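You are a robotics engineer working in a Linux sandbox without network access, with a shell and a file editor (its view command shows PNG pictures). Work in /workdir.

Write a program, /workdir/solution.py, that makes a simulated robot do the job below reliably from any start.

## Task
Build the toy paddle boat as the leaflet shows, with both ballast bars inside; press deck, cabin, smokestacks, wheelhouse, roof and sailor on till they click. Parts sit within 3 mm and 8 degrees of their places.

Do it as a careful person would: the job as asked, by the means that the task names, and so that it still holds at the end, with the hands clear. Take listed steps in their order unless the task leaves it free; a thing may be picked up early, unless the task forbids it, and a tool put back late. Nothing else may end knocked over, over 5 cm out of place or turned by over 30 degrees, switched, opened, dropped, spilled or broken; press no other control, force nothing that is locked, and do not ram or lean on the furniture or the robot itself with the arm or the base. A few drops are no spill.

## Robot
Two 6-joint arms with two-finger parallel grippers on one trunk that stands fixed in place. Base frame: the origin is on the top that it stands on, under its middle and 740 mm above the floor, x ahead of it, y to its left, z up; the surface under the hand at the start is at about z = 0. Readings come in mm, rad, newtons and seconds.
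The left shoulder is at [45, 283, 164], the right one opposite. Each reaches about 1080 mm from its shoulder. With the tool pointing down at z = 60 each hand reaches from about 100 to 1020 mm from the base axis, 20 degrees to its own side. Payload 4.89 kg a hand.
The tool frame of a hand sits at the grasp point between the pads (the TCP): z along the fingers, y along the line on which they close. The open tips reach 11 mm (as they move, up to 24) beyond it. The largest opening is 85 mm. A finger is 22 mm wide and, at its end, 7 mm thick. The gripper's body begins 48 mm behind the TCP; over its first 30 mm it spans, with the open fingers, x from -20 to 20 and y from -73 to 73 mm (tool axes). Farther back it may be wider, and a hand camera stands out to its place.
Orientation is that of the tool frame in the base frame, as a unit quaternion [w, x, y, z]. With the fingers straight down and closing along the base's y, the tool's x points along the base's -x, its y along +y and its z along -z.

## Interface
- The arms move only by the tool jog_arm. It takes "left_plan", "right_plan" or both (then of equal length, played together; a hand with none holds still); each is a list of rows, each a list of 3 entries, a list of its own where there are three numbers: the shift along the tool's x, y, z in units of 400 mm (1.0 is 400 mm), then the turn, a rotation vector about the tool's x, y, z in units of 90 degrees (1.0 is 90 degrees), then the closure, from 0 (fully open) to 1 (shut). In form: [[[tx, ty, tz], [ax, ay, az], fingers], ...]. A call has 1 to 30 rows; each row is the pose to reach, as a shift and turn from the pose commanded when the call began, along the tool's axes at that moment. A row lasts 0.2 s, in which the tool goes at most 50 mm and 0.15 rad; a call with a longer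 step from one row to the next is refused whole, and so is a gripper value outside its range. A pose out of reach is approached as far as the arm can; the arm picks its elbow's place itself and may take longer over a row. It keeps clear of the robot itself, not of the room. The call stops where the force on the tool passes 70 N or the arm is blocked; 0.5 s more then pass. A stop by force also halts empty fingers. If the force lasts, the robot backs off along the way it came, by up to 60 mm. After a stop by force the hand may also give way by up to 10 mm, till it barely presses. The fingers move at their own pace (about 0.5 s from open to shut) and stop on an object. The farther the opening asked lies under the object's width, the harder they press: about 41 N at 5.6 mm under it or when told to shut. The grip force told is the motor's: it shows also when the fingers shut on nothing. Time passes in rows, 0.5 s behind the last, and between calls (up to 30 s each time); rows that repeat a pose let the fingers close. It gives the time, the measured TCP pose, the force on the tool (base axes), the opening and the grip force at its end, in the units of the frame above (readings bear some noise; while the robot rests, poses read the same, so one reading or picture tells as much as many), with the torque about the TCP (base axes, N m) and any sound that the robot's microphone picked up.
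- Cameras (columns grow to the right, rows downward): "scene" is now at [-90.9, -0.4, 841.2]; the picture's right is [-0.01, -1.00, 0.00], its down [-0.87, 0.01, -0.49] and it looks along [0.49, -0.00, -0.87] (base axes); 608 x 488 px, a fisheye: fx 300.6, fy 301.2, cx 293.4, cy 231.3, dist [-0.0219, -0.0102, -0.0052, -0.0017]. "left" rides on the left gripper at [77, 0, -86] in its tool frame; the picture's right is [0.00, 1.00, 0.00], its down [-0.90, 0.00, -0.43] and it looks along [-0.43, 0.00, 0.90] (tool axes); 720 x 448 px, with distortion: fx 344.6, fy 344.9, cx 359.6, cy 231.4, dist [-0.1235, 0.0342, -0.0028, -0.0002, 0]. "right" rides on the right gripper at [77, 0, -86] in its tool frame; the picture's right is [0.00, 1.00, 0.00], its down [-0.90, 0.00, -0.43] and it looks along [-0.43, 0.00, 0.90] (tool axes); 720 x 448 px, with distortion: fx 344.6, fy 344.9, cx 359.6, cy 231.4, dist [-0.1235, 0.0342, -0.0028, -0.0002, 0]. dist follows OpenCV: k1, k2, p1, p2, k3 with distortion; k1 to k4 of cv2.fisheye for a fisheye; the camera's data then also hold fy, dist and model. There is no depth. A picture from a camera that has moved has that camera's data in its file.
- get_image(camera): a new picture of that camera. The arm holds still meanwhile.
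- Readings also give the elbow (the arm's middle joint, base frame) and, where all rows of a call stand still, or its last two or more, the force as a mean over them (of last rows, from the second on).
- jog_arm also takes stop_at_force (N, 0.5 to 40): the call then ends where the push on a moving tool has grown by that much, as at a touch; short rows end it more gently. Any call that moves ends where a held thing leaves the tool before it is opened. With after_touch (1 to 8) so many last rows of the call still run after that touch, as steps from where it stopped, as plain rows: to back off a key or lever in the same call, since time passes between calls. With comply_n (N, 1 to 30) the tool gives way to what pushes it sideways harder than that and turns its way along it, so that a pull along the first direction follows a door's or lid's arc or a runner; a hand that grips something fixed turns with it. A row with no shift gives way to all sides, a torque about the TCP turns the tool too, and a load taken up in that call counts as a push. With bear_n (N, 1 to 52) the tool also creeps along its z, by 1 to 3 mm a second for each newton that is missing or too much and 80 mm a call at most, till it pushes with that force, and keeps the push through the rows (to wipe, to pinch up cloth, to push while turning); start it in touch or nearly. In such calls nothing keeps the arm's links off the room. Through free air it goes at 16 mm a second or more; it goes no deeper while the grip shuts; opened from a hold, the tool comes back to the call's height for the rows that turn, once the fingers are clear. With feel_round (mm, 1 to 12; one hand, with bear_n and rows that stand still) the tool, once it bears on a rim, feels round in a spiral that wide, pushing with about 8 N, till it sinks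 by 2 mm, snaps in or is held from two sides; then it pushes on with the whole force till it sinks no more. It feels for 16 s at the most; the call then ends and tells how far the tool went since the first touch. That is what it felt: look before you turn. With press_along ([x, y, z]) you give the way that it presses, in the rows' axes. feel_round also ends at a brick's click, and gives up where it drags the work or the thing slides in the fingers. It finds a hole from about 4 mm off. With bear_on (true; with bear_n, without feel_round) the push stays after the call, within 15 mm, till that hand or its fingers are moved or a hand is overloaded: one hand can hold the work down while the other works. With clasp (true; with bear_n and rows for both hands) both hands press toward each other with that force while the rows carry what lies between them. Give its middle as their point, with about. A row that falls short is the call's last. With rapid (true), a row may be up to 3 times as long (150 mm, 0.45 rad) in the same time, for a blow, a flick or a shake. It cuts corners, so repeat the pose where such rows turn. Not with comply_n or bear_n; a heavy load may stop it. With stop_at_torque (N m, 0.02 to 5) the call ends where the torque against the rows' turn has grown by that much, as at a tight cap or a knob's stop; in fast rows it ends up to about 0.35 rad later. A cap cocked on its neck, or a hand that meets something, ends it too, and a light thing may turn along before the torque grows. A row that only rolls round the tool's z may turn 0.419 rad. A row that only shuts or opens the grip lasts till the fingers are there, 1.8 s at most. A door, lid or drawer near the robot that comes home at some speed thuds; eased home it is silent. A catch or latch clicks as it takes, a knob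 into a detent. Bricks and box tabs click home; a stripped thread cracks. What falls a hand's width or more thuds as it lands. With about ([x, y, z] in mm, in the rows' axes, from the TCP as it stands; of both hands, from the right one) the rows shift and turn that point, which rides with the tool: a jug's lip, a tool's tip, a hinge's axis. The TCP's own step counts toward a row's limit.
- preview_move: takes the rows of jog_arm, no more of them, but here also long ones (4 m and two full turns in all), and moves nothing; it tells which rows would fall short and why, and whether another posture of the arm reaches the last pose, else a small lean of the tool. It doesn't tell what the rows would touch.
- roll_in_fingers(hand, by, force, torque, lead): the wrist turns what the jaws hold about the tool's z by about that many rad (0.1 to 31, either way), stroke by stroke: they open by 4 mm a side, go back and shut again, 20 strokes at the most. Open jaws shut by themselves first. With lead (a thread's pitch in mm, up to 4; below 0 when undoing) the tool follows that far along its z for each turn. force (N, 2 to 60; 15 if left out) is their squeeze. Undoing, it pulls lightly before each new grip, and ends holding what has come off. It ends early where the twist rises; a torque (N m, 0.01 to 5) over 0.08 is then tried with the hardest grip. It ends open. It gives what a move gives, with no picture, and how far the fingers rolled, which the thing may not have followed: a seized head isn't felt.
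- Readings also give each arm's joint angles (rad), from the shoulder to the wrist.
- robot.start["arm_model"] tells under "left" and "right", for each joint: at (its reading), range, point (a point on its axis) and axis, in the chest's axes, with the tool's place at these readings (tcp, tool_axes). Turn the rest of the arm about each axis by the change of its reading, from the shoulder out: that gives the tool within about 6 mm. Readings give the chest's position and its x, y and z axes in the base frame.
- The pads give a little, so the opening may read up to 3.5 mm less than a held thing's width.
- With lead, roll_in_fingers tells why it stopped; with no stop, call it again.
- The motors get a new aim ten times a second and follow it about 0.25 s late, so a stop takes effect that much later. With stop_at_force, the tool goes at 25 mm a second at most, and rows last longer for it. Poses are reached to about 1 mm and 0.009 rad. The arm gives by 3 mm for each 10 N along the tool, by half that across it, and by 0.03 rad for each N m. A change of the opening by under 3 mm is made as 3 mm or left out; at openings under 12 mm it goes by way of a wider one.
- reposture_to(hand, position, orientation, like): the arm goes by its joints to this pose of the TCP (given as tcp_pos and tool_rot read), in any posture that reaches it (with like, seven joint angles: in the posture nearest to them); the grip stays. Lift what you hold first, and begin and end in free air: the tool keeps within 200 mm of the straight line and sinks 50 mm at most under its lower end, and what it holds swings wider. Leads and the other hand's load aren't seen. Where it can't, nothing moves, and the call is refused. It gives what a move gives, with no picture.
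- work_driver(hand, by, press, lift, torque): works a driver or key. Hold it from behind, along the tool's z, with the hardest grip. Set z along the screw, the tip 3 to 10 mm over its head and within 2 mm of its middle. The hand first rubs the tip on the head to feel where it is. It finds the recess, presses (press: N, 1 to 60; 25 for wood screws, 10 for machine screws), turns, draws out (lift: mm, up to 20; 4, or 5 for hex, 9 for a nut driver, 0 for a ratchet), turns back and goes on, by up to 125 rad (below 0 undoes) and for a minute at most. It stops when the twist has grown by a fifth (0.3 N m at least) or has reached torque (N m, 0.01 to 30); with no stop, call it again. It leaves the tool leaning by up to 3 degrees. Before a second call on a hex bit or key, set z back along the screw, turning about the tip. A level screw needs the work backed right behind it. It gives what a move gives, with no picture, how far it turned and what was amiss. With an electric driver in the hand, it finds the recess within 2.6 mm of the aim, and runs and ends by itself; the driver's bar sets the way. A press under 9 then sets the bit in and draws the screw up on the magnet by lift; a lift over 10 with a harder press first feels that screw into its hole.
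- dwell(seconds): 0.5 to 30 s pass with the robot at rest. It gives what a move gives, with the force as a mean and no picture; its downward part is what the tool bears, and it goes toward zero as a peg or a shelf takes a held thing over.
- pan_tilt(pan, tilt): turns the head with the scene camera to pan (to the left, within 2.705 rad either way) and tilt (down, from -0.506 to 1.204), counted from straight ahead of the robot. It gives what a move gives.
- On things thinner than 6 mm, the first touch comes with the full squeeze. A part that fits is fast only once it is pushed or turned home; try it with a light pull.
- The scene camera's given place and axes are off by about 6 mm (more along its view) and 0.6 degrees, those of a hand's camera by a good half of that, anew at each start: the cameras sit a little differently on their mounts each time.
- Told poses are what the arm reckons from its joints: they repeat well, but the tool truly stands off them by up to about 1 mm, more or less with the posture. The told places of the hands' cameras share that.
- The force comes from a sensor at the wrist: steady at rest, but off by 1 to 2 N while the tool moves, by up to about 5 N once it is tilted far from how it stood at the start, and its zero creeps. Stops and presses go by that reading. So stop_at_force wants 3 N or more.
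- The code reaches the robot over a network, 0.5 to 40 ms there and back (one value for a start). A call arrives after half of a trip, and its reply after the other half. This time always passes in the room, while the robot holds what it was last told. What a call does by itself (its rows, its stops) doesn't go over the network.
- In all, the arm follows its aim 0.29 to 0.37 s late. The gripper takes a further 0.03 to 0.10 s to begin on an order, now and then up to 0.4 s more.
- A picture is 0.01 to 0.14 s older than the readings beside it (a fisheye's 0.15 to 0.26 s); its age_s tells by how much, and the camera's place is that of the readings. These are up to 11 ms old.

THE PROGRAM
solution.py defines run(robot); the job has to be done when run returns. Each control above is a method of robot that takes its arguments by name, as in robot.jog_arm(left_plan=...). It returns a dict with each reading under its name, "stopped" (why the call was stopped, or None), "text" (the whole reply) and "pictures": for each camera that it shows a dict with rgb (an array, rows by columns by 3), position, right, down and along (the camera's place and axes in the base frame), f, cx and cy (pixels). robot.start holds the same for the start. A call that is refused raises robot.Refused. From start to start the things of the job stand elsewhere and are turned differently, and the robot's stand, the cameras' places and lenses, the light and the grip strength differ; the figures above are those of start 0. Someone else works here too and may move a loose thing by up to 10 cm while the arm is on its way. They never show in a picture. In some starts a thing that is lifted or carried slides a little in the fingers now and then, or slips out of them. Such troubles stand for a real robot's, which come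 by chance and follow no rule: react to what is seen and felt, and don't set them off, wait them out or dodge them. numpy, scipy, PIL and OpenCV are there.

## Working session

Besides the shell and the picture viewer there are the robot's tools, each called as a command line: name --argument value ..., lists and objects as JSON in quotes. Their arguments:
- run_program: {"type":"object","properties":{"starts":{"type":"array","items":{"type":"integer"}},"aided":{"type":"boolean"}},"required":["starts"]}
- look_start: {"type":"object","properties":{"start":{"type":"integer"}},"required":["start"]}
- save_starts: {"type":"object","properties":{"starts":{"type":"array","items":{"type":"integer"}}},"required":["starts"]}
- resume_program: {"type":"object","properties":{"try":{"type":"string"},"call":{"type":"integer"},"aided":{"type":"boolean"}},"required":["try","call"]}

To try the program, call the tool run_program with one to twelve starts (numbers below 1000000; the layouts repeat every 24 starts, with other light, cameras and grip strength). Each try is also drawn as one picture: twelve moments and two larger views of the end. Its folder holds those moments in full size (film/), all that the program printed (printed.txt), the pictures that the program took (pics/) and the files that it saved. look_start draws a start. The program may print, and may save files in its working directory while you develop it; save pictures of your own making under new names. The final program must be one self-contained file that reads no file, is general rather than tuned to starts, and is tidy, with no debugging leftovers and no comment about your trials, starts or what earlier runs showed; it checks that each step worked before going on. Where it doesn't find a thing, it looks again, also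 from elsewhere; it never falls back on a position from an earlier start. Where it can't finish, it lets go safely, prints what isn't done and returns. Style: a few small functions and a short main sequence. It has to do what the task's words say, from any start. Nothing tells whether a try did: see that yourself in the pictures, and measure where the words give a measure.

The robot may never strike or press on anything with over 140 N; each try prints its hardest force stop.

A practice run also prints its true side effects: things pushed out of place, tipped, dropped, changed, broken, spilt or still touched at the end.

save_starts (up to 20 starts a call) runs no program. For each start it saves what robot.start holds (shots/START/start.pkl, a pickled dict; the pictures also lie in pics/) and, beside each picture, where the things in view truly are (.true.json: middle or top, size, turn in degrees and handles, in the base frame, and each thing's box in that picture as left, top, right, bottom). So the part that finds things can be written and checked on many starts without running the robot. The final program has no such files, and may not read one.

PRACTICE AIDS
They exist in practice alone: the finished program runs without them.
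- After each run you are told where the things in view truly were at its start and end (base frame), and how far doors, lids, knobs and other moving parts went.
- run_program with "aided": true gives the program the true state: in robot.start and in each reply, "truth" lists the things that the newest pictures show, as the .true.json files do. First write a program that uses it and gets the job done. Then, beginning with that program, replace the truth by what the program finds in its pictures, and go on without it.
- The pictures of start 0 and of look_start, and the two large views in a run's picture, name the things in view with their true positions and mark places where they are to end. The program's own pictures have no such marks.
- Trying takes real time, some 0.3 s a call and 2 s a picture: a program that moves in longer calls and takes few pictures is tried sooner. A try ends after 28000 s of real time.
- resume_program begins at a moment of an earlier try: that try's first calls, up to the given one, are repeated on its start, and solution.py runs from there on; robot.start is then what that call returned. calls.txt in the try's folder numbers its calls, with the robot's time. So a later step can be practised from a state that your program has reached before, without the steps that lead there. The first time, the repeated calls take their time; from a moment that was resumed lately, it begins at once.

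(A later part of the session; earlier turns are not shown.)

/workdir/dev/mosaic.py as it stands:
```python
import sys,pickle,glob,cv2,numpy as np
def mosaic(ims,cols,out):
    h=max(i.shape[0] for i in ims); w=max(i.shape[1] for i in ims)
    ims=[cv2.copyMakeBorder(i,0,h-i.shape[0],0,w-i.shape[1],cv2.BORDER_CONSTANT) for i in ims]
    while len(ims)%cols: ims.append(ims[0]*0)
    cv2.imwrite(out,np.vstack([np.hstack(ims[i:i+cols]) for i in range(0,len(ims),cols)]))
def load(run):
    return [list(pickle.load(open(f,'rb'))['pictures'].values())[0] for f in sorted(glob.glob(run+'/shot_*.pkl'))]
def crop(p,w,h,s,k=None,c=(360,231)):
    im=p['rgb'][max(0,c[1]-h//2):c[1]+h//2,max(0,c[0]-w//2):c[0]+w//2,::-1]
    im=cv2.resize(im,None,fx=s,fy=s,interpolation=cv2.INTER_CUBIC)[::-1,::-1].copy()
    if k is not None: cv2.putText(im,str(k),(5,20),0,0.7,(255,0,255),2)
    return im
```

run_program --starts '[0,1,2,4,5,6,7,8,9,10,12,22]' --aided true

```text
start 0: the program ran to its end; ended at 16 s after 5 calls; force stops 0; side effects: none; picture: runs/010_start0/film.png
truly, at the start (base frame, mm): steel ballast bar middle [642.0, -125.0, 16.0], turned -140.0 degrees; steel ballast bar middle [648.0, -190.0, 16.0], turned 100.0 degrees; paddle wheel middle [660.0, -380.0, 28.0], turned 90.0 degrees; toy life ring middle [584.0, -280.0, 14.0], turned -169.0 degrees; boat mast middle [685.0, -65.0, 42.0], turned 90.0 degrees; boat deck middle [515.0, -329.0, 22.0], turned 90.0 degrees; boat cabin middle [753.0, 166.0, 25.0], turned -147.0 degrees; boat smokestack middle [732.0, -139.0, 17.0], turned 54.0 degrees; boat smokestack middle [493.0, 179.0, 17.0], turned 46.0 degrees; boat wheelhouse middle [569.0, 69.0, 25.0], turned -178.0 degrees; wheelhouse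 roof middle [642.0, 189.0, 14.0], turned -168.0 degrees; toy sailor middle [640.0, -56.0, 17.0], turned -103.0 degrees; paddle boat work board middle [600.0, -110.0, 13.0], turned 90.0 degrees; paddle boat hull middle [560.0, -89.0, 25.0], turned 90.0 degrees
truly, at the end (base frame, mm): steel ballast bar middle [642.0, -125.0, 16.0], turned -140.0 degrees; steel ballast bar middle [648.0, -190.0, 16.0], turned 100.0 degrees; paddle wheel middle [660.0, -380.0, 28.0], turned 90.0 degrees; toy life ring middle [584.0, -280.0, 14.0], turned -169.0 degrees; boat mast middle [685.0, -65.0, 42.0], turned 90.0 degrees; boat deck middle [515.0, -329.0, 22.0], turned 90.0 degrees; boat cabin middle [753.0, 166.0, 25.0], turned -147.0 degrees; boat smokestack middle [732.0, -139.0, 17.0], turned 54.0 degrees; boat smokestack middle [493.0, 179.0, 17.0], turned 46.0 degrees; boat wheelhouse middle [569.0, 69.0, 25.0], turned -178.0 degrees; wheelhouse roof middle [642.0, 189.0, 14.0], turned -168.0 degrees; toy sailor middle [640.0, -56.0, 17.0], turned -103.0 degrees
left 17 None [ 0.  0. -0. -0.  0.  0.] [556.9, 232.6, 577.1] []
left 17 None [0. 0. 0. 0. 0. 0.] [190.5, 271.6, 570.3] []
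right 18 None [ 0. -0.  0.  0.  0.  0.] [534.2, -372.5, 587.7] []
right 14 None [ 0.01  0.   -0.    0.    0.    0.01] [227.9, -314.9, 571.4] []

start 1: the program ran to its end; ended at 15 s after 5 calls; force stops 0; side effects: none; picture: runs/010_start1/film.png
truly, at the start (base frame, mm): steel ballast bar middle [657.0, -278.0, 16.0], turned 17.0 degrees; steel ballast bar middle [644.0, -234.0, 16.0], turned 26.0 degrees; paddle wheel middle [660.0, -380.0, 28.0], turned 90.0 degrees; toy life ring middle [657.0, -151.0, 14.0], turned 104.0 degrees; boat mast middle [685.0, -65.0, 42.0], turned 90.0 degrees; boat deck middle [564.0, -411.0, 22.0], turned -91.0 degrees; boat cabin middle [514.0, 216.0, 27.0], turned -12.0 degrees; boat smokestack middle [745.0, 54.0, 15.0], turned 5.0 degrees; boat smokestack middle [579.0, 192.0, 17.0], turned -123.0 degrees; boat wheelhouse middle [643.0, 93.0, 25.0], turned 69.0 degrees; wheelhouse roof middle [724.0, 203.0, 14.0], turned -7.0 degrees; toy sailor middle [729.0, 90.0, 18.0], turned -163.0 degrees; paddle boat work board middle [600.0, -110.0, 13.0], turned 90.0 degrees; paddle boat hull middle [560.0, -89.0, 25.0], turned 90.0 degrees; paddle boat leaflet middle [293.0, -22.0, 133.0], turned 81.0 degrees
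truly, at the end (base frame, mm): steel ballast bar middle [657.0, -278.0, 16.0], turned 17.0 degrees; steel ballast bar middle [644.0, -234.0, 16.0], turned 26.0 degrees; paddle wheel middle [660.0, -380.0, 28.0], turned 90.0 degrees; toy life ring middle [657.0, -151.0, 14.0], turned 104.0 degrees; boat mast middle [685.0, -65.0, 42.0], turned 90.0 degrees; boat deck middle [564.0, -411.0, 22.0], turned -91.0 degrees; boat cabin middle [514.0, 216.0, 27.0], turned -12.0 degrees; boat smokestack middle [745.0, 54.0, 15.0], turned 5.0 degrees; boat smokestack middle [579.0, 192.0, 17.0], turned -123.0 degrees; boat wheelhouse middle [643.0, 93.0, 25.0], turned 69.0 degrees; wheelhouse roof middle [724.0, 203.0, 14.0], turned -7.0 degrees; toy sailor middle [729.0, 90.0, 18.0], turned -163.0 degrees
left 18 None [ 0. -0.  0.  0.  0.  0.] [442.1, 227.6, 590.8] []
left 11 None [ 0.  0. -0.  0.  0.  0.] [183.9, 265.7, 571.7] []
right 18 None [ 0. -0.  0.  0.  0.  0.] [521.4, -250.2, 585.1] []
right 15 None [ 0.  0. -0. -0.  0.  0.] [193.8, -274.9, 571.6] []

start 2: the program ran to its end; ended at 14 s after 5 calls; force stops 0; side effects: none; picture: runs/010_start2/film.png
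truly, at the start (base frame, mm): steel ballast bar middle [235.0, -88.0, 16.0], turned 23.0 degrees; steel ballast bar middle [281.0, -121.0, 16.0], turned -27.0 degrees; paddle wheel middle [198.0, -170.0, 28.0], turned 45.0 degrees; toy life ring middle [378.0, -30.0, 14.0], turned -74.0 degrees; boat mast middle [438.0, 35.0, 42.0], turned 45.0 degrees; boat deck middle [132.0, -31.0, 22.0], turned 45.0 degrees; boat cabin middle [595.0, 339.0, 23.0], turned -16.0 degrees; boat smokestack middle [479.0, 211.0, 17.0], turned 113.0 degrees; boat smokestack middle [532.0, 273.0, 17.0], turned -2.0 degrees; boat wheelhouse middle [512.0, 175.0, 25.0], turned -154.0 degrees; wheelhouse roof middle [465.0, 354.0, 14.0], turned -134.0 degrees; toy sailor middle [519.0, 56.0, 17.0], turned 150.0 degrees; paddle boat leaflet middle [154.0, 242.0, 133.0], turned 48.0 degrees; paddle boat hull middle [333.0, 107.0, 25.0], turned 45.0 degrees; paddle boat work board middle [346.0, 64.0, 13.0], turned 45.0 degrees
truly, at the end (base frame, mm): steel ballast bar middle [235.0, -88.0, 16.0], turned 23.0 degrees; steel ballast bar middle [281.0, -121.0, 16.0], turned -27.0 degrees; paddle wheel middle [198.0, -170.0, 28.0], turned 45.0 degrees; toy life ring middle [378.0, -30.0, 14.0], turned -74.0 degrees; boat mast middle [438.0, 35.0, 42.0], turned 45.0 degrees; boat deck middle [132.0, -31.0, 22.0], turned 45.0 degrees; boat cabin middle [595.0, 339.0, 23.0], turned -16.0 degrees; boat smokestack middle [479.0, 211.0, 17.0], turned 113.0 degrees; boat smokestack middle [532.0, 273.0, 17.0], turned -2.0 degrees; boat wheelhouse middle [512.0, 175.0, 25.0], turned -154.0 degrees; wheelhouse roof middle [465.0, 354.0, 14.0], turned -134.0 degrees; toy sailor middle [519.0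, 56.0, 17.0], turned 150.0 degrees
left 17 None [ 0. -0.  0.  0.  0.  0.] [237.4, 243.9, 542.8] []
left 4 None [-0.01 -0.    0.    0.   -0.   -0.01] [173.3, 259.0, 571.2] []
right 17 None [-0. -0.  0.  0.  0.  0.] [574.1, -282.9, 576.9] []
right 17 None [ 0.  0. -0.  0.  0.  0.] [203.9, -284.7, 571.6] []

start 4: the program ran to its end; ended at 14 s after 5 calls; force stops 0; side effects: none; picture: runs/010_start4/film.png
truly, at the start (base frame, mm): steel ballast bar middle [345.0, -61.0, 16.0], turned 178.0 degrees; steel ballast bar middle [259.0, -150.0, 16.0], turned -26.0 degrees; paddle wheel middle [198.0, -241.0, 28.0], turned 45.0 degrees; toy life ring middle [303.0, -113.0, 14.0], turned -119.0 degrees; boat mast middle [438.0, -35.0, 42.0], turned 45.0 degrees; boat deck middle [132.0, -102.0, 22.0], turned 45.0 degrees; boat cabin middle [624.0, 168.0, 27.0], turned -100.0 degrees; boat smokestack middle [450.0, 5.0, 17.0], turned 100.0 degrees; boat smokestack middle [717.0, 97.0, 8.0], turned 1.0 degrees; boat wheelhouse middle [598.0, 24.0, 21.0], turned -120.0 degrees; wheelhouse roof middle [534.0, 292.0, 12.0], turned 164.0 degrees; toy sailor middle [499.0, -40.0, 17.0], turned 144.0 degrees; paddle boat work board middle [346.0, -7.0, 13.0], turned 45.0 degrees; paddle boat hull middle [333.0, 36.0, 25.0], turned 45.0 degrees; paddle boat leaflet middle [201.0, 275.0, 133.0], turned 54.0 degrees
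truly, at the end (base frame, mm): steel ballast bar middle [345.0, -61.0, 16.0], turned 178.0 degrees; steel ballast bar middle [259.0, -150.0, 16.0], turned -26.0 degrees; paddle wheel middle [198.0, -241.0, 28.0], turned 45.0 degrees; toy life ring middle [303.0, -113.0, 14.0], turned -119.0 degrees; boat mast middle [438.0, -35.0, 42.0], turned 45.0 degrees; boat deck middle [132.0, -102.0, 22.0], turned 45.0 degrees; boat cabin middle [624.0, 168.0, 27.0], turned -100.0 degrees; boat smokestack middle [450.0, 5.0, 17.0], turned 100.0 degrees; boat smokestack middle [717.0, 97.0, 8.0], turned 1.0 degrees; boat wheelhouse middle [598.0, 24.0, 21.0], turned -120.0 degrees; wheelhouse roof middle [534.0, 292.0, 12.0], turned 164.0 degrees; toy sailor middle [499.0, -40.0, 17.0], turned 144.0 degrees
left 14 None [ 0. -0.  0.  0. -0.  0.] [440.9, 215.1, 590.4] []
left 12 None [-0. -0. -0.  0. -0. -0.] [178.7, 262.5, 571.7] []
right 18 None [ 0. -0.  0.  0.  0.  0.] [460.1, -185.4, 589.1] []
right 13 None [-0.01 -0.    0.   -0.    0.   -0.01] [168.9, -256.6, 571.5] []

start 5: the program ran to its end; ended at 14 s after 5 calls; force stops 0; side effects: none; picture: runs/010_start5/film.png
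truly, at the start (base frame, mm): steel ballast bar middle [260.0, -117.0, 16.0], turned 83.0 degrees; steel ballast bar middle [228.0, -81.0, 16.0], turned 47.0 degrees; paddle wheel middle [198.0, -170.0, 28.0], turned 45.0 degrees; toy life ring middle [324.0, -78.0, 14.0], turned -136.0 degrees; boat mast middle [438.0, 35.0, 42.0], turned 45.0 degrees; boat deck middle [94.0, -79.0, 22.0], turned 55.0 degrees; boat cabin middle [604.0, 262.0, 27.0], turned -109.0 degrees; boat smokestack middle [506.0, 112.0, 17.0], turned -121.0 degrees; boat smokestack middle [523.0, 288.0, 17.0], turned 117.0 degrees; boat wheelhouse middle [575.0, 81.0, 22.0], turned -105.0 degrees; wheelhouse roof middle [579.0, 338.0, 5.0], turned -125.0 degrees; toy sailor middle [456.0, 105.0, 18.0], turned -114.0 degrees; paddle boat hull middle [333.0, 107.0, 25.0], turned 45.0 degrees; paddle boat leaflet middle [168.0, 260.0, 133.0], turned 49.0 degrees; paddle boat work board middle [346.0, 64.0, 13.0], turned 45.0 degrees
truly, at the end (base frame, mm): steel ballast bar middle [260.0, -117.0, 16.0], turned 83.0 degrees; steel ballast bar middle [228.0, -81.0, 16.0], turned 47.0 degrees; paddle wheel middle [198.0, -170.0, 28.0], turned 45.0 degrees; toy life ring middle [324.0, -78.0, 14.0], turned -136.0 degrees; boat mast middle [438.0, 35.0, 42.0], turned 45.0 degrees; boat deck middle [94.0, -79.0, 22.0], turned 55.0 degrees; boat cabin middle [604.0, 262.0, 27.0], turned -109.0 degrees; boat smokestack middle [506.0, 112.0, 17.0], turned -121.0 degrees; boat smokestack middle [523.0, 288.0, 17.0], turned 117.0 degrees; boat wheelhouse middle [575.0, 81.0, 22.0], turned -105.0 degrees; wheelhouse roof middle [579.0, 338.0, 5.0], turned -125.0 degrees; toy sailor middle [456.0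, 105.0, 18.0], turned -114.0 degrees
left 19 None [-0. -0.  0.  0. -0. -0.] [272.5, 207.8, 567.7] []
left 5 None [-0.01 -0.    0.    0.   -0.   -0.01] [155.7, 246.7, 570.9] []
right 17 None [ 0.  0. -0.  0. -0.  0.] [574.2, -283.1, 577.4] []
right 17 None [ 0.  0. -0. -0. -0.  0.] [204.3, -284.8, 571.7] []

start 6: the program ran to its end; ended at 15 s after 5 calls; force stops 0; side effects: none; picture: runs/010_start6/film.png
truly, at the start (base frame, mm): steel ballast bar middle [651.0, -105.0, 16.0], turned 167.0 degrees; steel ballast bar middle [640.0, -142.0, 16.0], turned 19.0 degrees; paddle wheel middle [660.0, -380.0, 28.0], turned 90.0 degrees; toy life ring middle [635.0, -277.0, 14.0], turned 42.0 degrees; boat mast middle [685.0, -65.0, 42.0], turned 90.0 degrees; boat deck middle [523.0, -374.0, 22.0], turned 87.0 degrees; boat cabin middle [505.0, 208.0, 27.0], turned -13.0 degrees; boat smokestack middle [639.0, -36.0, 17.0], turned 118.0 degrees; boat smokestack middle [632.0, 157.0, 17.0], turned -70.0 degrees; boat wheelhouse middle [733.0, -99.0, 25.0], turned 105.0 degrees; wheelhouse roof middle [766.0, 128.0, 5.0], turned 109.0 degrees; toy sailor middle [709.0, 32.0, 18.0], turned 4.0 degrees; paddle boat work board middle [600.0, -110.0, 13.0], turned 90.0 degrees; paddle boat hull middle [560.0, -89.0, 25.0], turned 90.0 degrees; paddle boat leaflet middle [274.0, -97.0, 133.0], turned 104.0 degrees
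truly, at the end (base frame, mm): steel ballast bar middle [651.0, -105.0, 16.0], turned 167.0 degrees; steel ballast bar middle [640.0, -142.0, 16.0], turned 19.0 degrees; paddle wheel middle [660.0, -380.0, 28.0], turned 90.0 degrees; toy life ring middle [635.0, -277.0, 14.0], turned 42.0 degrees; boat mast middle [685.0, -65.0, 42.0], turned 90.0 degrees; boat deck middle [523.0, -374.0, 22.0], turned 87.0 degrees; boat cabin middle [505.0, 208.0, 27.0], turned -13.0 degrees; boat smokestack middle [639.0, -36.0, 17.0], turned 118.0 degrees; boat smokestack middle [632.0, 157.0, 17.0], turned -70.0 degrees; boat wheelhouse middle [733.0, -99.0, 25.0], turned 105.0 degrees; wheelhouse roof middle [766.0, 128.0, 5.0], turned 109.0 degrees; toy sailor middle [709.0, 32.0, 18.0], turned 4.0 degrees
left 16 None [ 0.   -0.    0.01  0.   -0.    0.  ] [456.7, 178.9, 588.3] []
left 13 None [-0. -0. -0. -0. -0. -0.] [166.4, 254.0, 572.1] []
right 17 None [-0.   -0.01  0.01  0.    0.    0.  ] [563.0, -336.8, 581.3] []
right 15 None [-0.  0. -0. -0.  0. -0.] [217.9, -301.9, 572.2] []

start 7: the program ran to its end; ended at 13 s after 5 calls; force stops 0; side effects: none; picture: runs/010_start7/film.png
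truly, at the start (base frame, mm): steel ballast bar middle [339.0, -63.0, 16.0], turned 61.0 degrees; steel ballast bar middle [406.0, -64.0, 16.0], turned -38.0 degrees; paddle wheel middle [198.0, -241.0, 28.0], turned 45.0 degrees; toy life ring middle [283.0, -132.0, 14.0], turned 178.0 degrees; boat mast middle [438.0, -35.0, 42.0], turned 45.0 degrees; boat deck middle [132.0, -102.0, 22.0], turned 45.0 degrees; boat cabin middle [607.0, 80.0, 27.0], turned -21.0 degrees; boat smokestack middle [521.0, 40.0, 17.0], turned 37.0 degrees; boat smokestack middle [577.0, 158.0, 17.0], turned 120.0 degrees; boat wheelhouse middle [564.0, -1.0, 22.0], turned -74.0 degrees; wheelhouse roof middle [643.0, 277.0, 5.0], turned 58.0 degrees; toy sailor middle [480.0, -52.0, 18.0], turned 91.0 degrees; paddle boat leaflet middle [213.0, 253.0, 133.0], turned 50.0 degrees; paddle boat hull middle [333.0, 36.0, 25.0], turned 45.0 degrees; paddle boat work board middle [346.0, -7.0, 13.0], turned 45.0 degrees
truly, at the end (base frame, mm): steel ballast bar middle [339.0, -63.0, 16.0], turned 61.0 degrees; steel ballast bar middle [406.0, -64.0, 16.0], turned -38.0 degrees; paddle wheel middle [198.0, -241.0, 28.0], turned 45.0 degrees; toy life ring middle [283.0, -132.0, 14.0], turned 178.0 degrees; boat mast middle [438.0, -35.0, 42.0], turned 45.0 degrees; boat deck middle [132.0, -102.0, 22.0], turned 45.0 degrees; boat cabin middle [607.0, 80.0, 27.0], turned -21.0 degrees; boat smokestack middle [521.0, 40.0, 17.0], turned 37.0 degrees; boat smokestack middle [577.0, 158.0, 17.0], turned 120.0 degrees; boat wheelhouse middle [564.0, -1.0, 22.0], turned -74.0 degrees; wheelhouse roof middle [643.0, 277.0, 5.0], turned 58.0 degrees; toy sailor middle [480.0, -52.0, 18.0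], turned 91.0 degrees
left 19 None [-0. -0.  0.  0.  0.  0.] [443.6, 229.8, 590.5] []
left 11 None [ 0.01  0.   -0.    0.    0.    0.01] [184.4, 266.1, 572.2] []
right 14 None [-0. -0.  0.  0.  0.  0.] [397.6, -285.1, 585.5] []
right 8 None [ 0. -0.  0.  0.  0.  0.] [204.5, -285.4, 571.0] []

start 8: the program ran to its end; ended at 13 s after 5 calls; force stops 0; side effects: none; picture: runs/010_start8/film.png
truly, at the start (base frame, mm): steel ballast bar middle [266.0, -109.0, 16.0], turned -37.0 degrees; steel ballast bar middle [322.0, -103.0, 16.0], turned 178.0 degrees; paddle wheel middle [198.0, -241.0, 28.0], turned 45.0 degrees; toy life ring middle [211.0, -134.0, 14.0], turned -74.0 degrees; boat mast middle [438.0, -35.0, 42.0], turned 45.0 degrees; boat deck middle [48.0, -150.0, 22.0], turned -132.0 degrees; boat cabin middle [478.0, 281.0, 27.0], turned 128.0 degrees; boat smokestack middle [507.0, 6.0, 17.0], turned 127.0 degrees; boat smokestack middle [614.0, 17.0, 8.0], turned 82.0 degrees; boat wheelhouse middle [484.0, 138.0, 25.0], turned 45.0 degrees; wheelhouse roof middle [571.0, 139.0, 14.0], turned -19.0 degrees; toy sailor middle [477.0, 62.0, 17.0], turned 161.0 degrees; paddle boat work board middle [346.0, -7.0, 13.0], turned 45.0 degrees; paddle boat leaflet middle [199.0, 246.0, 133.0], turned 47.0 degrees; paddle boat hull middle [333.0, 36.0, 25.0], turned 45.0 degrees
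truly, at the end (base frame, mm): steel ballast bar middle [266.0, -109.0, 16.0], turned -37.0 degrees; steel ballast bar middle [322.0, -103.0, 16.0], turned 178.0 degrees; paddle wheel middle [198.0, -241.0, 28.0], turned 45.0 degrees; toy life ring middle [211.0, -134.0, 14.0], turned -74.0 degrees; boat mast middle [438.0, -35.0, 42.0], turned 45.0 degrees; boat deck middle [48.0, -150.0, 22.0], turned -132.0 degrees; boat cabin middle [478.0, 281.0, 27.0], turned 128.0 degrees; boat smokestack middle [507.0, 6.0, 17.0], turned 127.0 degrees; boat smokestack middle [614.0, 17.0, 8.0], turned 82.0 degrees; boat wheelhouse middle [484.0, 138.0, 25.0], turned 45.0 degrees; wheelhouse roof middle [571.0, 139.0, 14.0], turned -19.0 degrees; toy sailor middle [477.0, 62.0, 17.0], turned 161.0 degrees
left 14 None [-0. -0.  0.  0.  0. -0.] [391.1, 296.4, 582.5] []
left 8 None [ 0.01  0.   -0.    0.    0.    0.01] [209.2, 289.2, 572.4] []
right 18 None [ 0.  0.  0.  0. -0.  0.] [447.3, -218.1, 590.7] []
right 12 None [-0.01 -0.   -0.   -0.   -0.   -0.01] [180.4, -264.6, 572.0] []

start 9: the program ran to its end; ended at 13 s after 5 calls; force stops 0; side effects: none; picture: runs/010_start9/film.png
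truly, at the start (base frame, mm): steel ballast bar middle [222.0, -78.0, 16.0], turned -105.0 degrees; steel ballast bar middle [350.0, 37.0, 16.0], turned -137.0 degrees; paddle wheel middle [198.0, -170.0, 28.0], turned 45.0 degrees; toy life ring middle [345.0, -64.0, 14.0], turned -97.0 degrees; boat mast middle [438.0, 35.0, 42.0], turned 45.0 degrees; boat deck middle [132.0, -31.0, 22.0], turned 45.0 degrees; boat cabin middle [582.0, 289.0, 27.0], turned -25.0 degrees; boat smokestack middle [410.0, 69.0, 17.0], turned -124.0 degrees; boat smokestack middle [619.0, 175.0, 17.0], turned 75.0 degrees; boat wheelhouse middle [479.0, 106.0, 25.0], turned -36.0 degrees; wheelhouse roof middle [682.0, 215.0, 12.0], turned -12.0 degrees; toy sailor middle [510.0, 35.0, 17.0], turned 171.0 degrees; paddle boat leaflet middle [157.0, 240.0, 133.0], turned 44.0 degrees; paddle boat hull middle [333.0, 107.0, 25.0], turned 45.0 degrees; paddle boat work board middle [346.0, 64.0, 13.0], turned 45.0 degrees
truly, at the end (base frame, mm): steel ballast bar middle [222.0, -78.0, 16.0], turned -105.0 degrees; steel ballast bar middle [350.0, 37.0, 16.0], turned -137.0 degrees; paddle wheel middle [198.0, -170.0, 28.0], turned 45.0 degrees; toy life ring middle [345.0, -64.0, 14.0], turned -97.0 degrees; boat mast middle [438.0, 35.0, 42.0], turned 45.0 degrees; boat deck middle [132.0, -31.0, 22.0], turned 45.0 degrees; boat cabin middle [582.0, 289.0, 27.0], turned -25.0 degrees; boat smokestack middle [410.0, 69.0, 17.0], turned -124.0 degrees; boat smokestack middle [619.0, 175.0, 17.0], turned 75.0 degrees; boat wheelhouse middle [479.0, 106.0, 25.0], turned -36.0 degrees; wheelhouse roof middle [682.0, 215.0, 12.0], turned -12.0 degrees; toy sailor middle [510.0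, 35.0, 17.0], turned 171.0 degrees
left 16 None [ 0. -0.  0.  0.  0.  0.] [239.4, 239.5, 546.0] []
left 4 None [ 0.  0. -0.  0.  0.  0.] [170.8, 255.6, 571.6] []
right 17 None [ 0. -0.  0.  0.  0.  0.] [573.0, -282.4, 577.5] []
right 17 None [0. 0. 0. 0. 0. 0.] [204.3, -284.6, 570.8] []

start 10: the program ran to its end; ended at 16 s after 5 calls; force stops 0; side effects: none; picture: runs/010_start10/film.png
truly, at the start (base frame, mm): steel ballast bar middle [641.0, -79.0, 16.0], turned -113.0 degrees; steel ballast bar middle [619.0, -289.0, 16.0], turned 62.0 degrees; paddle wheel middle [660.0, -380.0, 28.0], turned 90.0 degrees; toy life ring middle [649.0, -228.0, 14.0], turned -59.0 degrees; boat mast middle [685.0, -65.0, 42.0], turned 90.0 degrees; boat deck middle [515.0, -329.0, 22.0], turned 90.0 degrees; boat cabin middle [519.0, 192.0, 27.0], turned -118.0 degrees; boat smokestack middle [701.0, -183.0, 17.0], turned -169.0 degrees; boat smokestack middle [738.0, 218.0, 17.0], turned 123.0 degrees; boat wheelhouse middle [699.0, 89.0, 25.0], turned -81.0 degrees; wheelhouse roof middle [737.0, 160.0, 14.0], turned -34.0 degrees; toy sailor middle [751.0, -97.0, 13.0], turned 136.0 degrees; paddle boat hull middle [560.0, -89.0, 25.0], turned 90.0 degrees; paddle boat work board middle [600.0, -110.0, 13.0], turned 90.0 degrees; paddle boat leaflet middle [303.0, -128.0, 133.0], turned 95.0 degrees
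truly, at the end (base frame, mm): steel ballast bar middle [641.0, -79.0, 16.0], turned -113.0 degrees; steel ballast bar middle [619.0, -289.0, 16.0], turned 62.0 degrees; paddle wheel middle [660.0, -380.0, 28.0], turned 90.0 degrees; toy life ring middle [649.0, -228.0, 14.0], turned -59.0 degrees; boat mast middle [685.0, -65.0, 42.0], turned 90.0 degrees; boat deck middle [515.0, -329.0, 22.0], turned 90.0 degrees; boat cabin middle [519.0, 192.0, 27.0], turned -118.0 degrees; boat smokestack middle [701.0, -183.0, 17.0], turned -169.0 degrees; boat smokestack middle [738.0, 218.0, 17.0], turned 123.0 degrees; boat wheelhouse middle [699.0, 89.0, 25.0], turned -81.0 degrees; wheelhouse roof middle [737.0, 160.0, 14.0], turned -34.0 degrees; toy sailor middle [751.0, -97.0, 13.0], turned 136.0 degrees
left 17 None [ 0.   -0.    0.01  0.    0.    0.  ] [570.9, 260.6, 575.7] []
left 17 None [-0. -0. -0.  0.  0. -0.] [198.2, 279.6, 571.4] []
right 17 None [ 0.  0. -0.  0.  0.  0.] [484.5, -248.6, 589.6] []
right 13 None [ 0.  0. -0. -0.  0.  0.] [192.3, -274.1, 571.8] []

start 12: the program ran to its end; ended at 13 s after 5 calls; force stops 0; side effects: none; picture: runs/010_start12/film.png
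truly, at the start (base frame, mm): steel ballast bar middle [223.0, -175.0, 16.0], turned -173.0 degrees; steel ballast bar middle [163.0, -120.0, 16.0], turned 93.0 degrees; paddle wheel middle [127.0, -241.0, 28.0], turned 45.0 degrees; toy life ring middle [324.0, -61.0, 14.0], turned 63.0 degrees; boat mast middle [368.0, -35.0, 42.0], turned 45.0 degrees; boat deck middle [61.0, -102.0, 22.0], turned 45.0 degrees; boat cabin middle [500.0, 161.0, 27.0], turned -90.0 degrees; boat smokestack middle [337.0, 24.0, 17.0], turned 129.0 degrees; boat smokestack middle [333.0, 288.0, 8.0], turned 11.0 degrees; boat wheelhouse middle [444.0, 113.0, 25.0], turned 138.0 degrees; wheelhouse roof middle [584.0, 234.0, 5.0], turned 118.0 degrees; toy sailor middle [462.0, -41.0, 8.0], turned -61.0 degrees; paddle boat leaflet middle [151.0, 244.0, 133.0], turned 52.0 degrees; paddle boat hull middle [263.0, 36.0, 25.0], turned 45.0 degrees; paddle boat work board middle [276.0, -7.0, 13.0], turned 45.0 degrees
truly, at the end (base frame, mm): steel ballast bar middle [223.0, -175.0, 16.0], turned -173.0 degrees; steel ballast bar middle [163.0, -120.0, 16.0], turned 93.0 degrees; paddle wheel middle [127.0, -241.0, 28.0], turned 45.0 degrees; toy life ring middle [324.0, -61.0, 14.0], turned 63.0 degrees; boat mast middle [368.0, -35.0, 42.0], turned 45.0 degrees; boat deck middle [61.0, -102.0, 22.0], turned 45.0 degrees; boat cabin middle [500.0, 161.0, 27.0], turned -90.0 degrees; boat smokestack middle [337.0, 24.0, 17.0], turned 129.0 degrees; boat smokestack middle [333.0, 288.0, 8.0], turned 11.0 degrees; boat wheelhouse middle [444.0, 113.0, 25.0], turned 138.0 degrees; wheelhouse roof middle [584.0, 234.0, 5.0], turned 118.0 degrees; toy sailor middle [462.0, -41.0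, 8.0], turned -61.0 degrees
left 14 None [-0. -0.  0.  0. -0. -0.] [261.8, 211.0, 563.1] []
left 4 None [ 0.01  0.   -0.    0.    0.    0.01] [154.7, 246.9, 571.7] []
right 17 None [ 0.   -0.    0.01  0.    0.    0.  ] [572.9, -282.9, 576.5] []
right 17 None [ 0.  0. -0.  0.  0.  0.] [205.0, -284.8, 571.9] []

start 22: the program ran to its end; ended at 13 s after 5 calls; force stops 0; side effects: none; picture: runs/010_start22/film.png
truly, at the start (base frame, mm): steel ballast bar middle [381.0, -18.0, 16.0], turned 162.0 degrees; steel ballast bar middle [400.0, -78.0, 16.0], turned -151.0 degrees; paddle wheel middle [523.0, -156.0, 28.0], turned 135.0 degrees; toy life ring middle [340.0, 46.0, 14.0], turned 87.0 degrees; boat mast middle [318.0, 85.0, 42.0], turned 135.0 degrees; boat deck middle [385.0, -222.0, 22.0], turned 135.0 degrees; boat cabin middle [21.0, 158.0, 27.0], turned -34.0 degrees; boat smokestack middle [278.0, 228.0, 12.0], turned 92.0 degrees; boat smokestack middle [85.0, 103.0, 17.0], turned 38.0 degrees; boat wheelhouse middle [358.0, 136.0, 22.0], turned 86.0 degrees; wheelhouse roof middle [139.0, 215.0, 14.0], turned -124.0 degrees; toy sailor middle [264.0, 65.0, 18.0], turned 100.0 degrees; paddle boat hull middle [246.0, -20.0, 25.0], turned 135.0 degrees; paddle boat work board middle [290.0, -7.0, 13.0], turned 135.0 degrees; paddle boat leaflet middle [160.0, -244.0, 133.0], turned 134.0 degrees
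truly, at the end (base frame, mm): steel ballast bar middle [381.0, -18.0, 16.0], turned 162.0 degrees; steel ballast bar middle [400.0, -78.0, 16.0], turned -151.0 degrees; paddle wheel middle [523.0, -156.0, 28.0], turned 135.0 degrees; toy life ring middle [340.0, 46.0, 14.0], turned 87.0 degrees; boat mast middle [318.0, 85.0, 42.0], turned 135.0 degrees; boat deck middle [385.0, -222.0, 22.0], turned 135.0 degrees; boat cabin middle [21.0, 158.0, 27.0], turned -34.0 degrees; boat smokestack middle [278.0, 228.0, 12.0], turned 92.0 degrees; boat smokestack middle [85.0, 103.0, 17.0], turned 38.0 degrees; boat wheelhouse middle [358.0, 136.0, 22.0], turned 86.0 degrees; wheelhouse roof middle [139.0, 215.0, 14.0], turned -124.0 degrees; toy sailor middle [264.0, 65.0, 18.0], turned 100.0 degrees
left 17 None [ 0.   -0.    0.01  0.    0.   -0.  ] [526.3, 378.8, 588.2] []
left 13 None [-0.  0. -0. -0.  0. -0.] [229.1, 318.4, 572.2] []
right 15 None [ 0. -0.  0.  0. -0.  0.] [300.4, -139.0, 585.6] []
right 9 None [-0. -0.  0.  0. -0. -0.] [124.0, -233.8, 571.2] []
```

```bash
cd /workdir/dev; python3 -c "
from mosaic import *
ims=[load(f'/workdir/runs/010_start{s}')[0]['rgb'][:,:,::-1] for s in (0,1,2,4,5,6,7,12,22)]
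mosaic(ims,3,'/workdir/v/a.png')"
```

```text
(no output)
```

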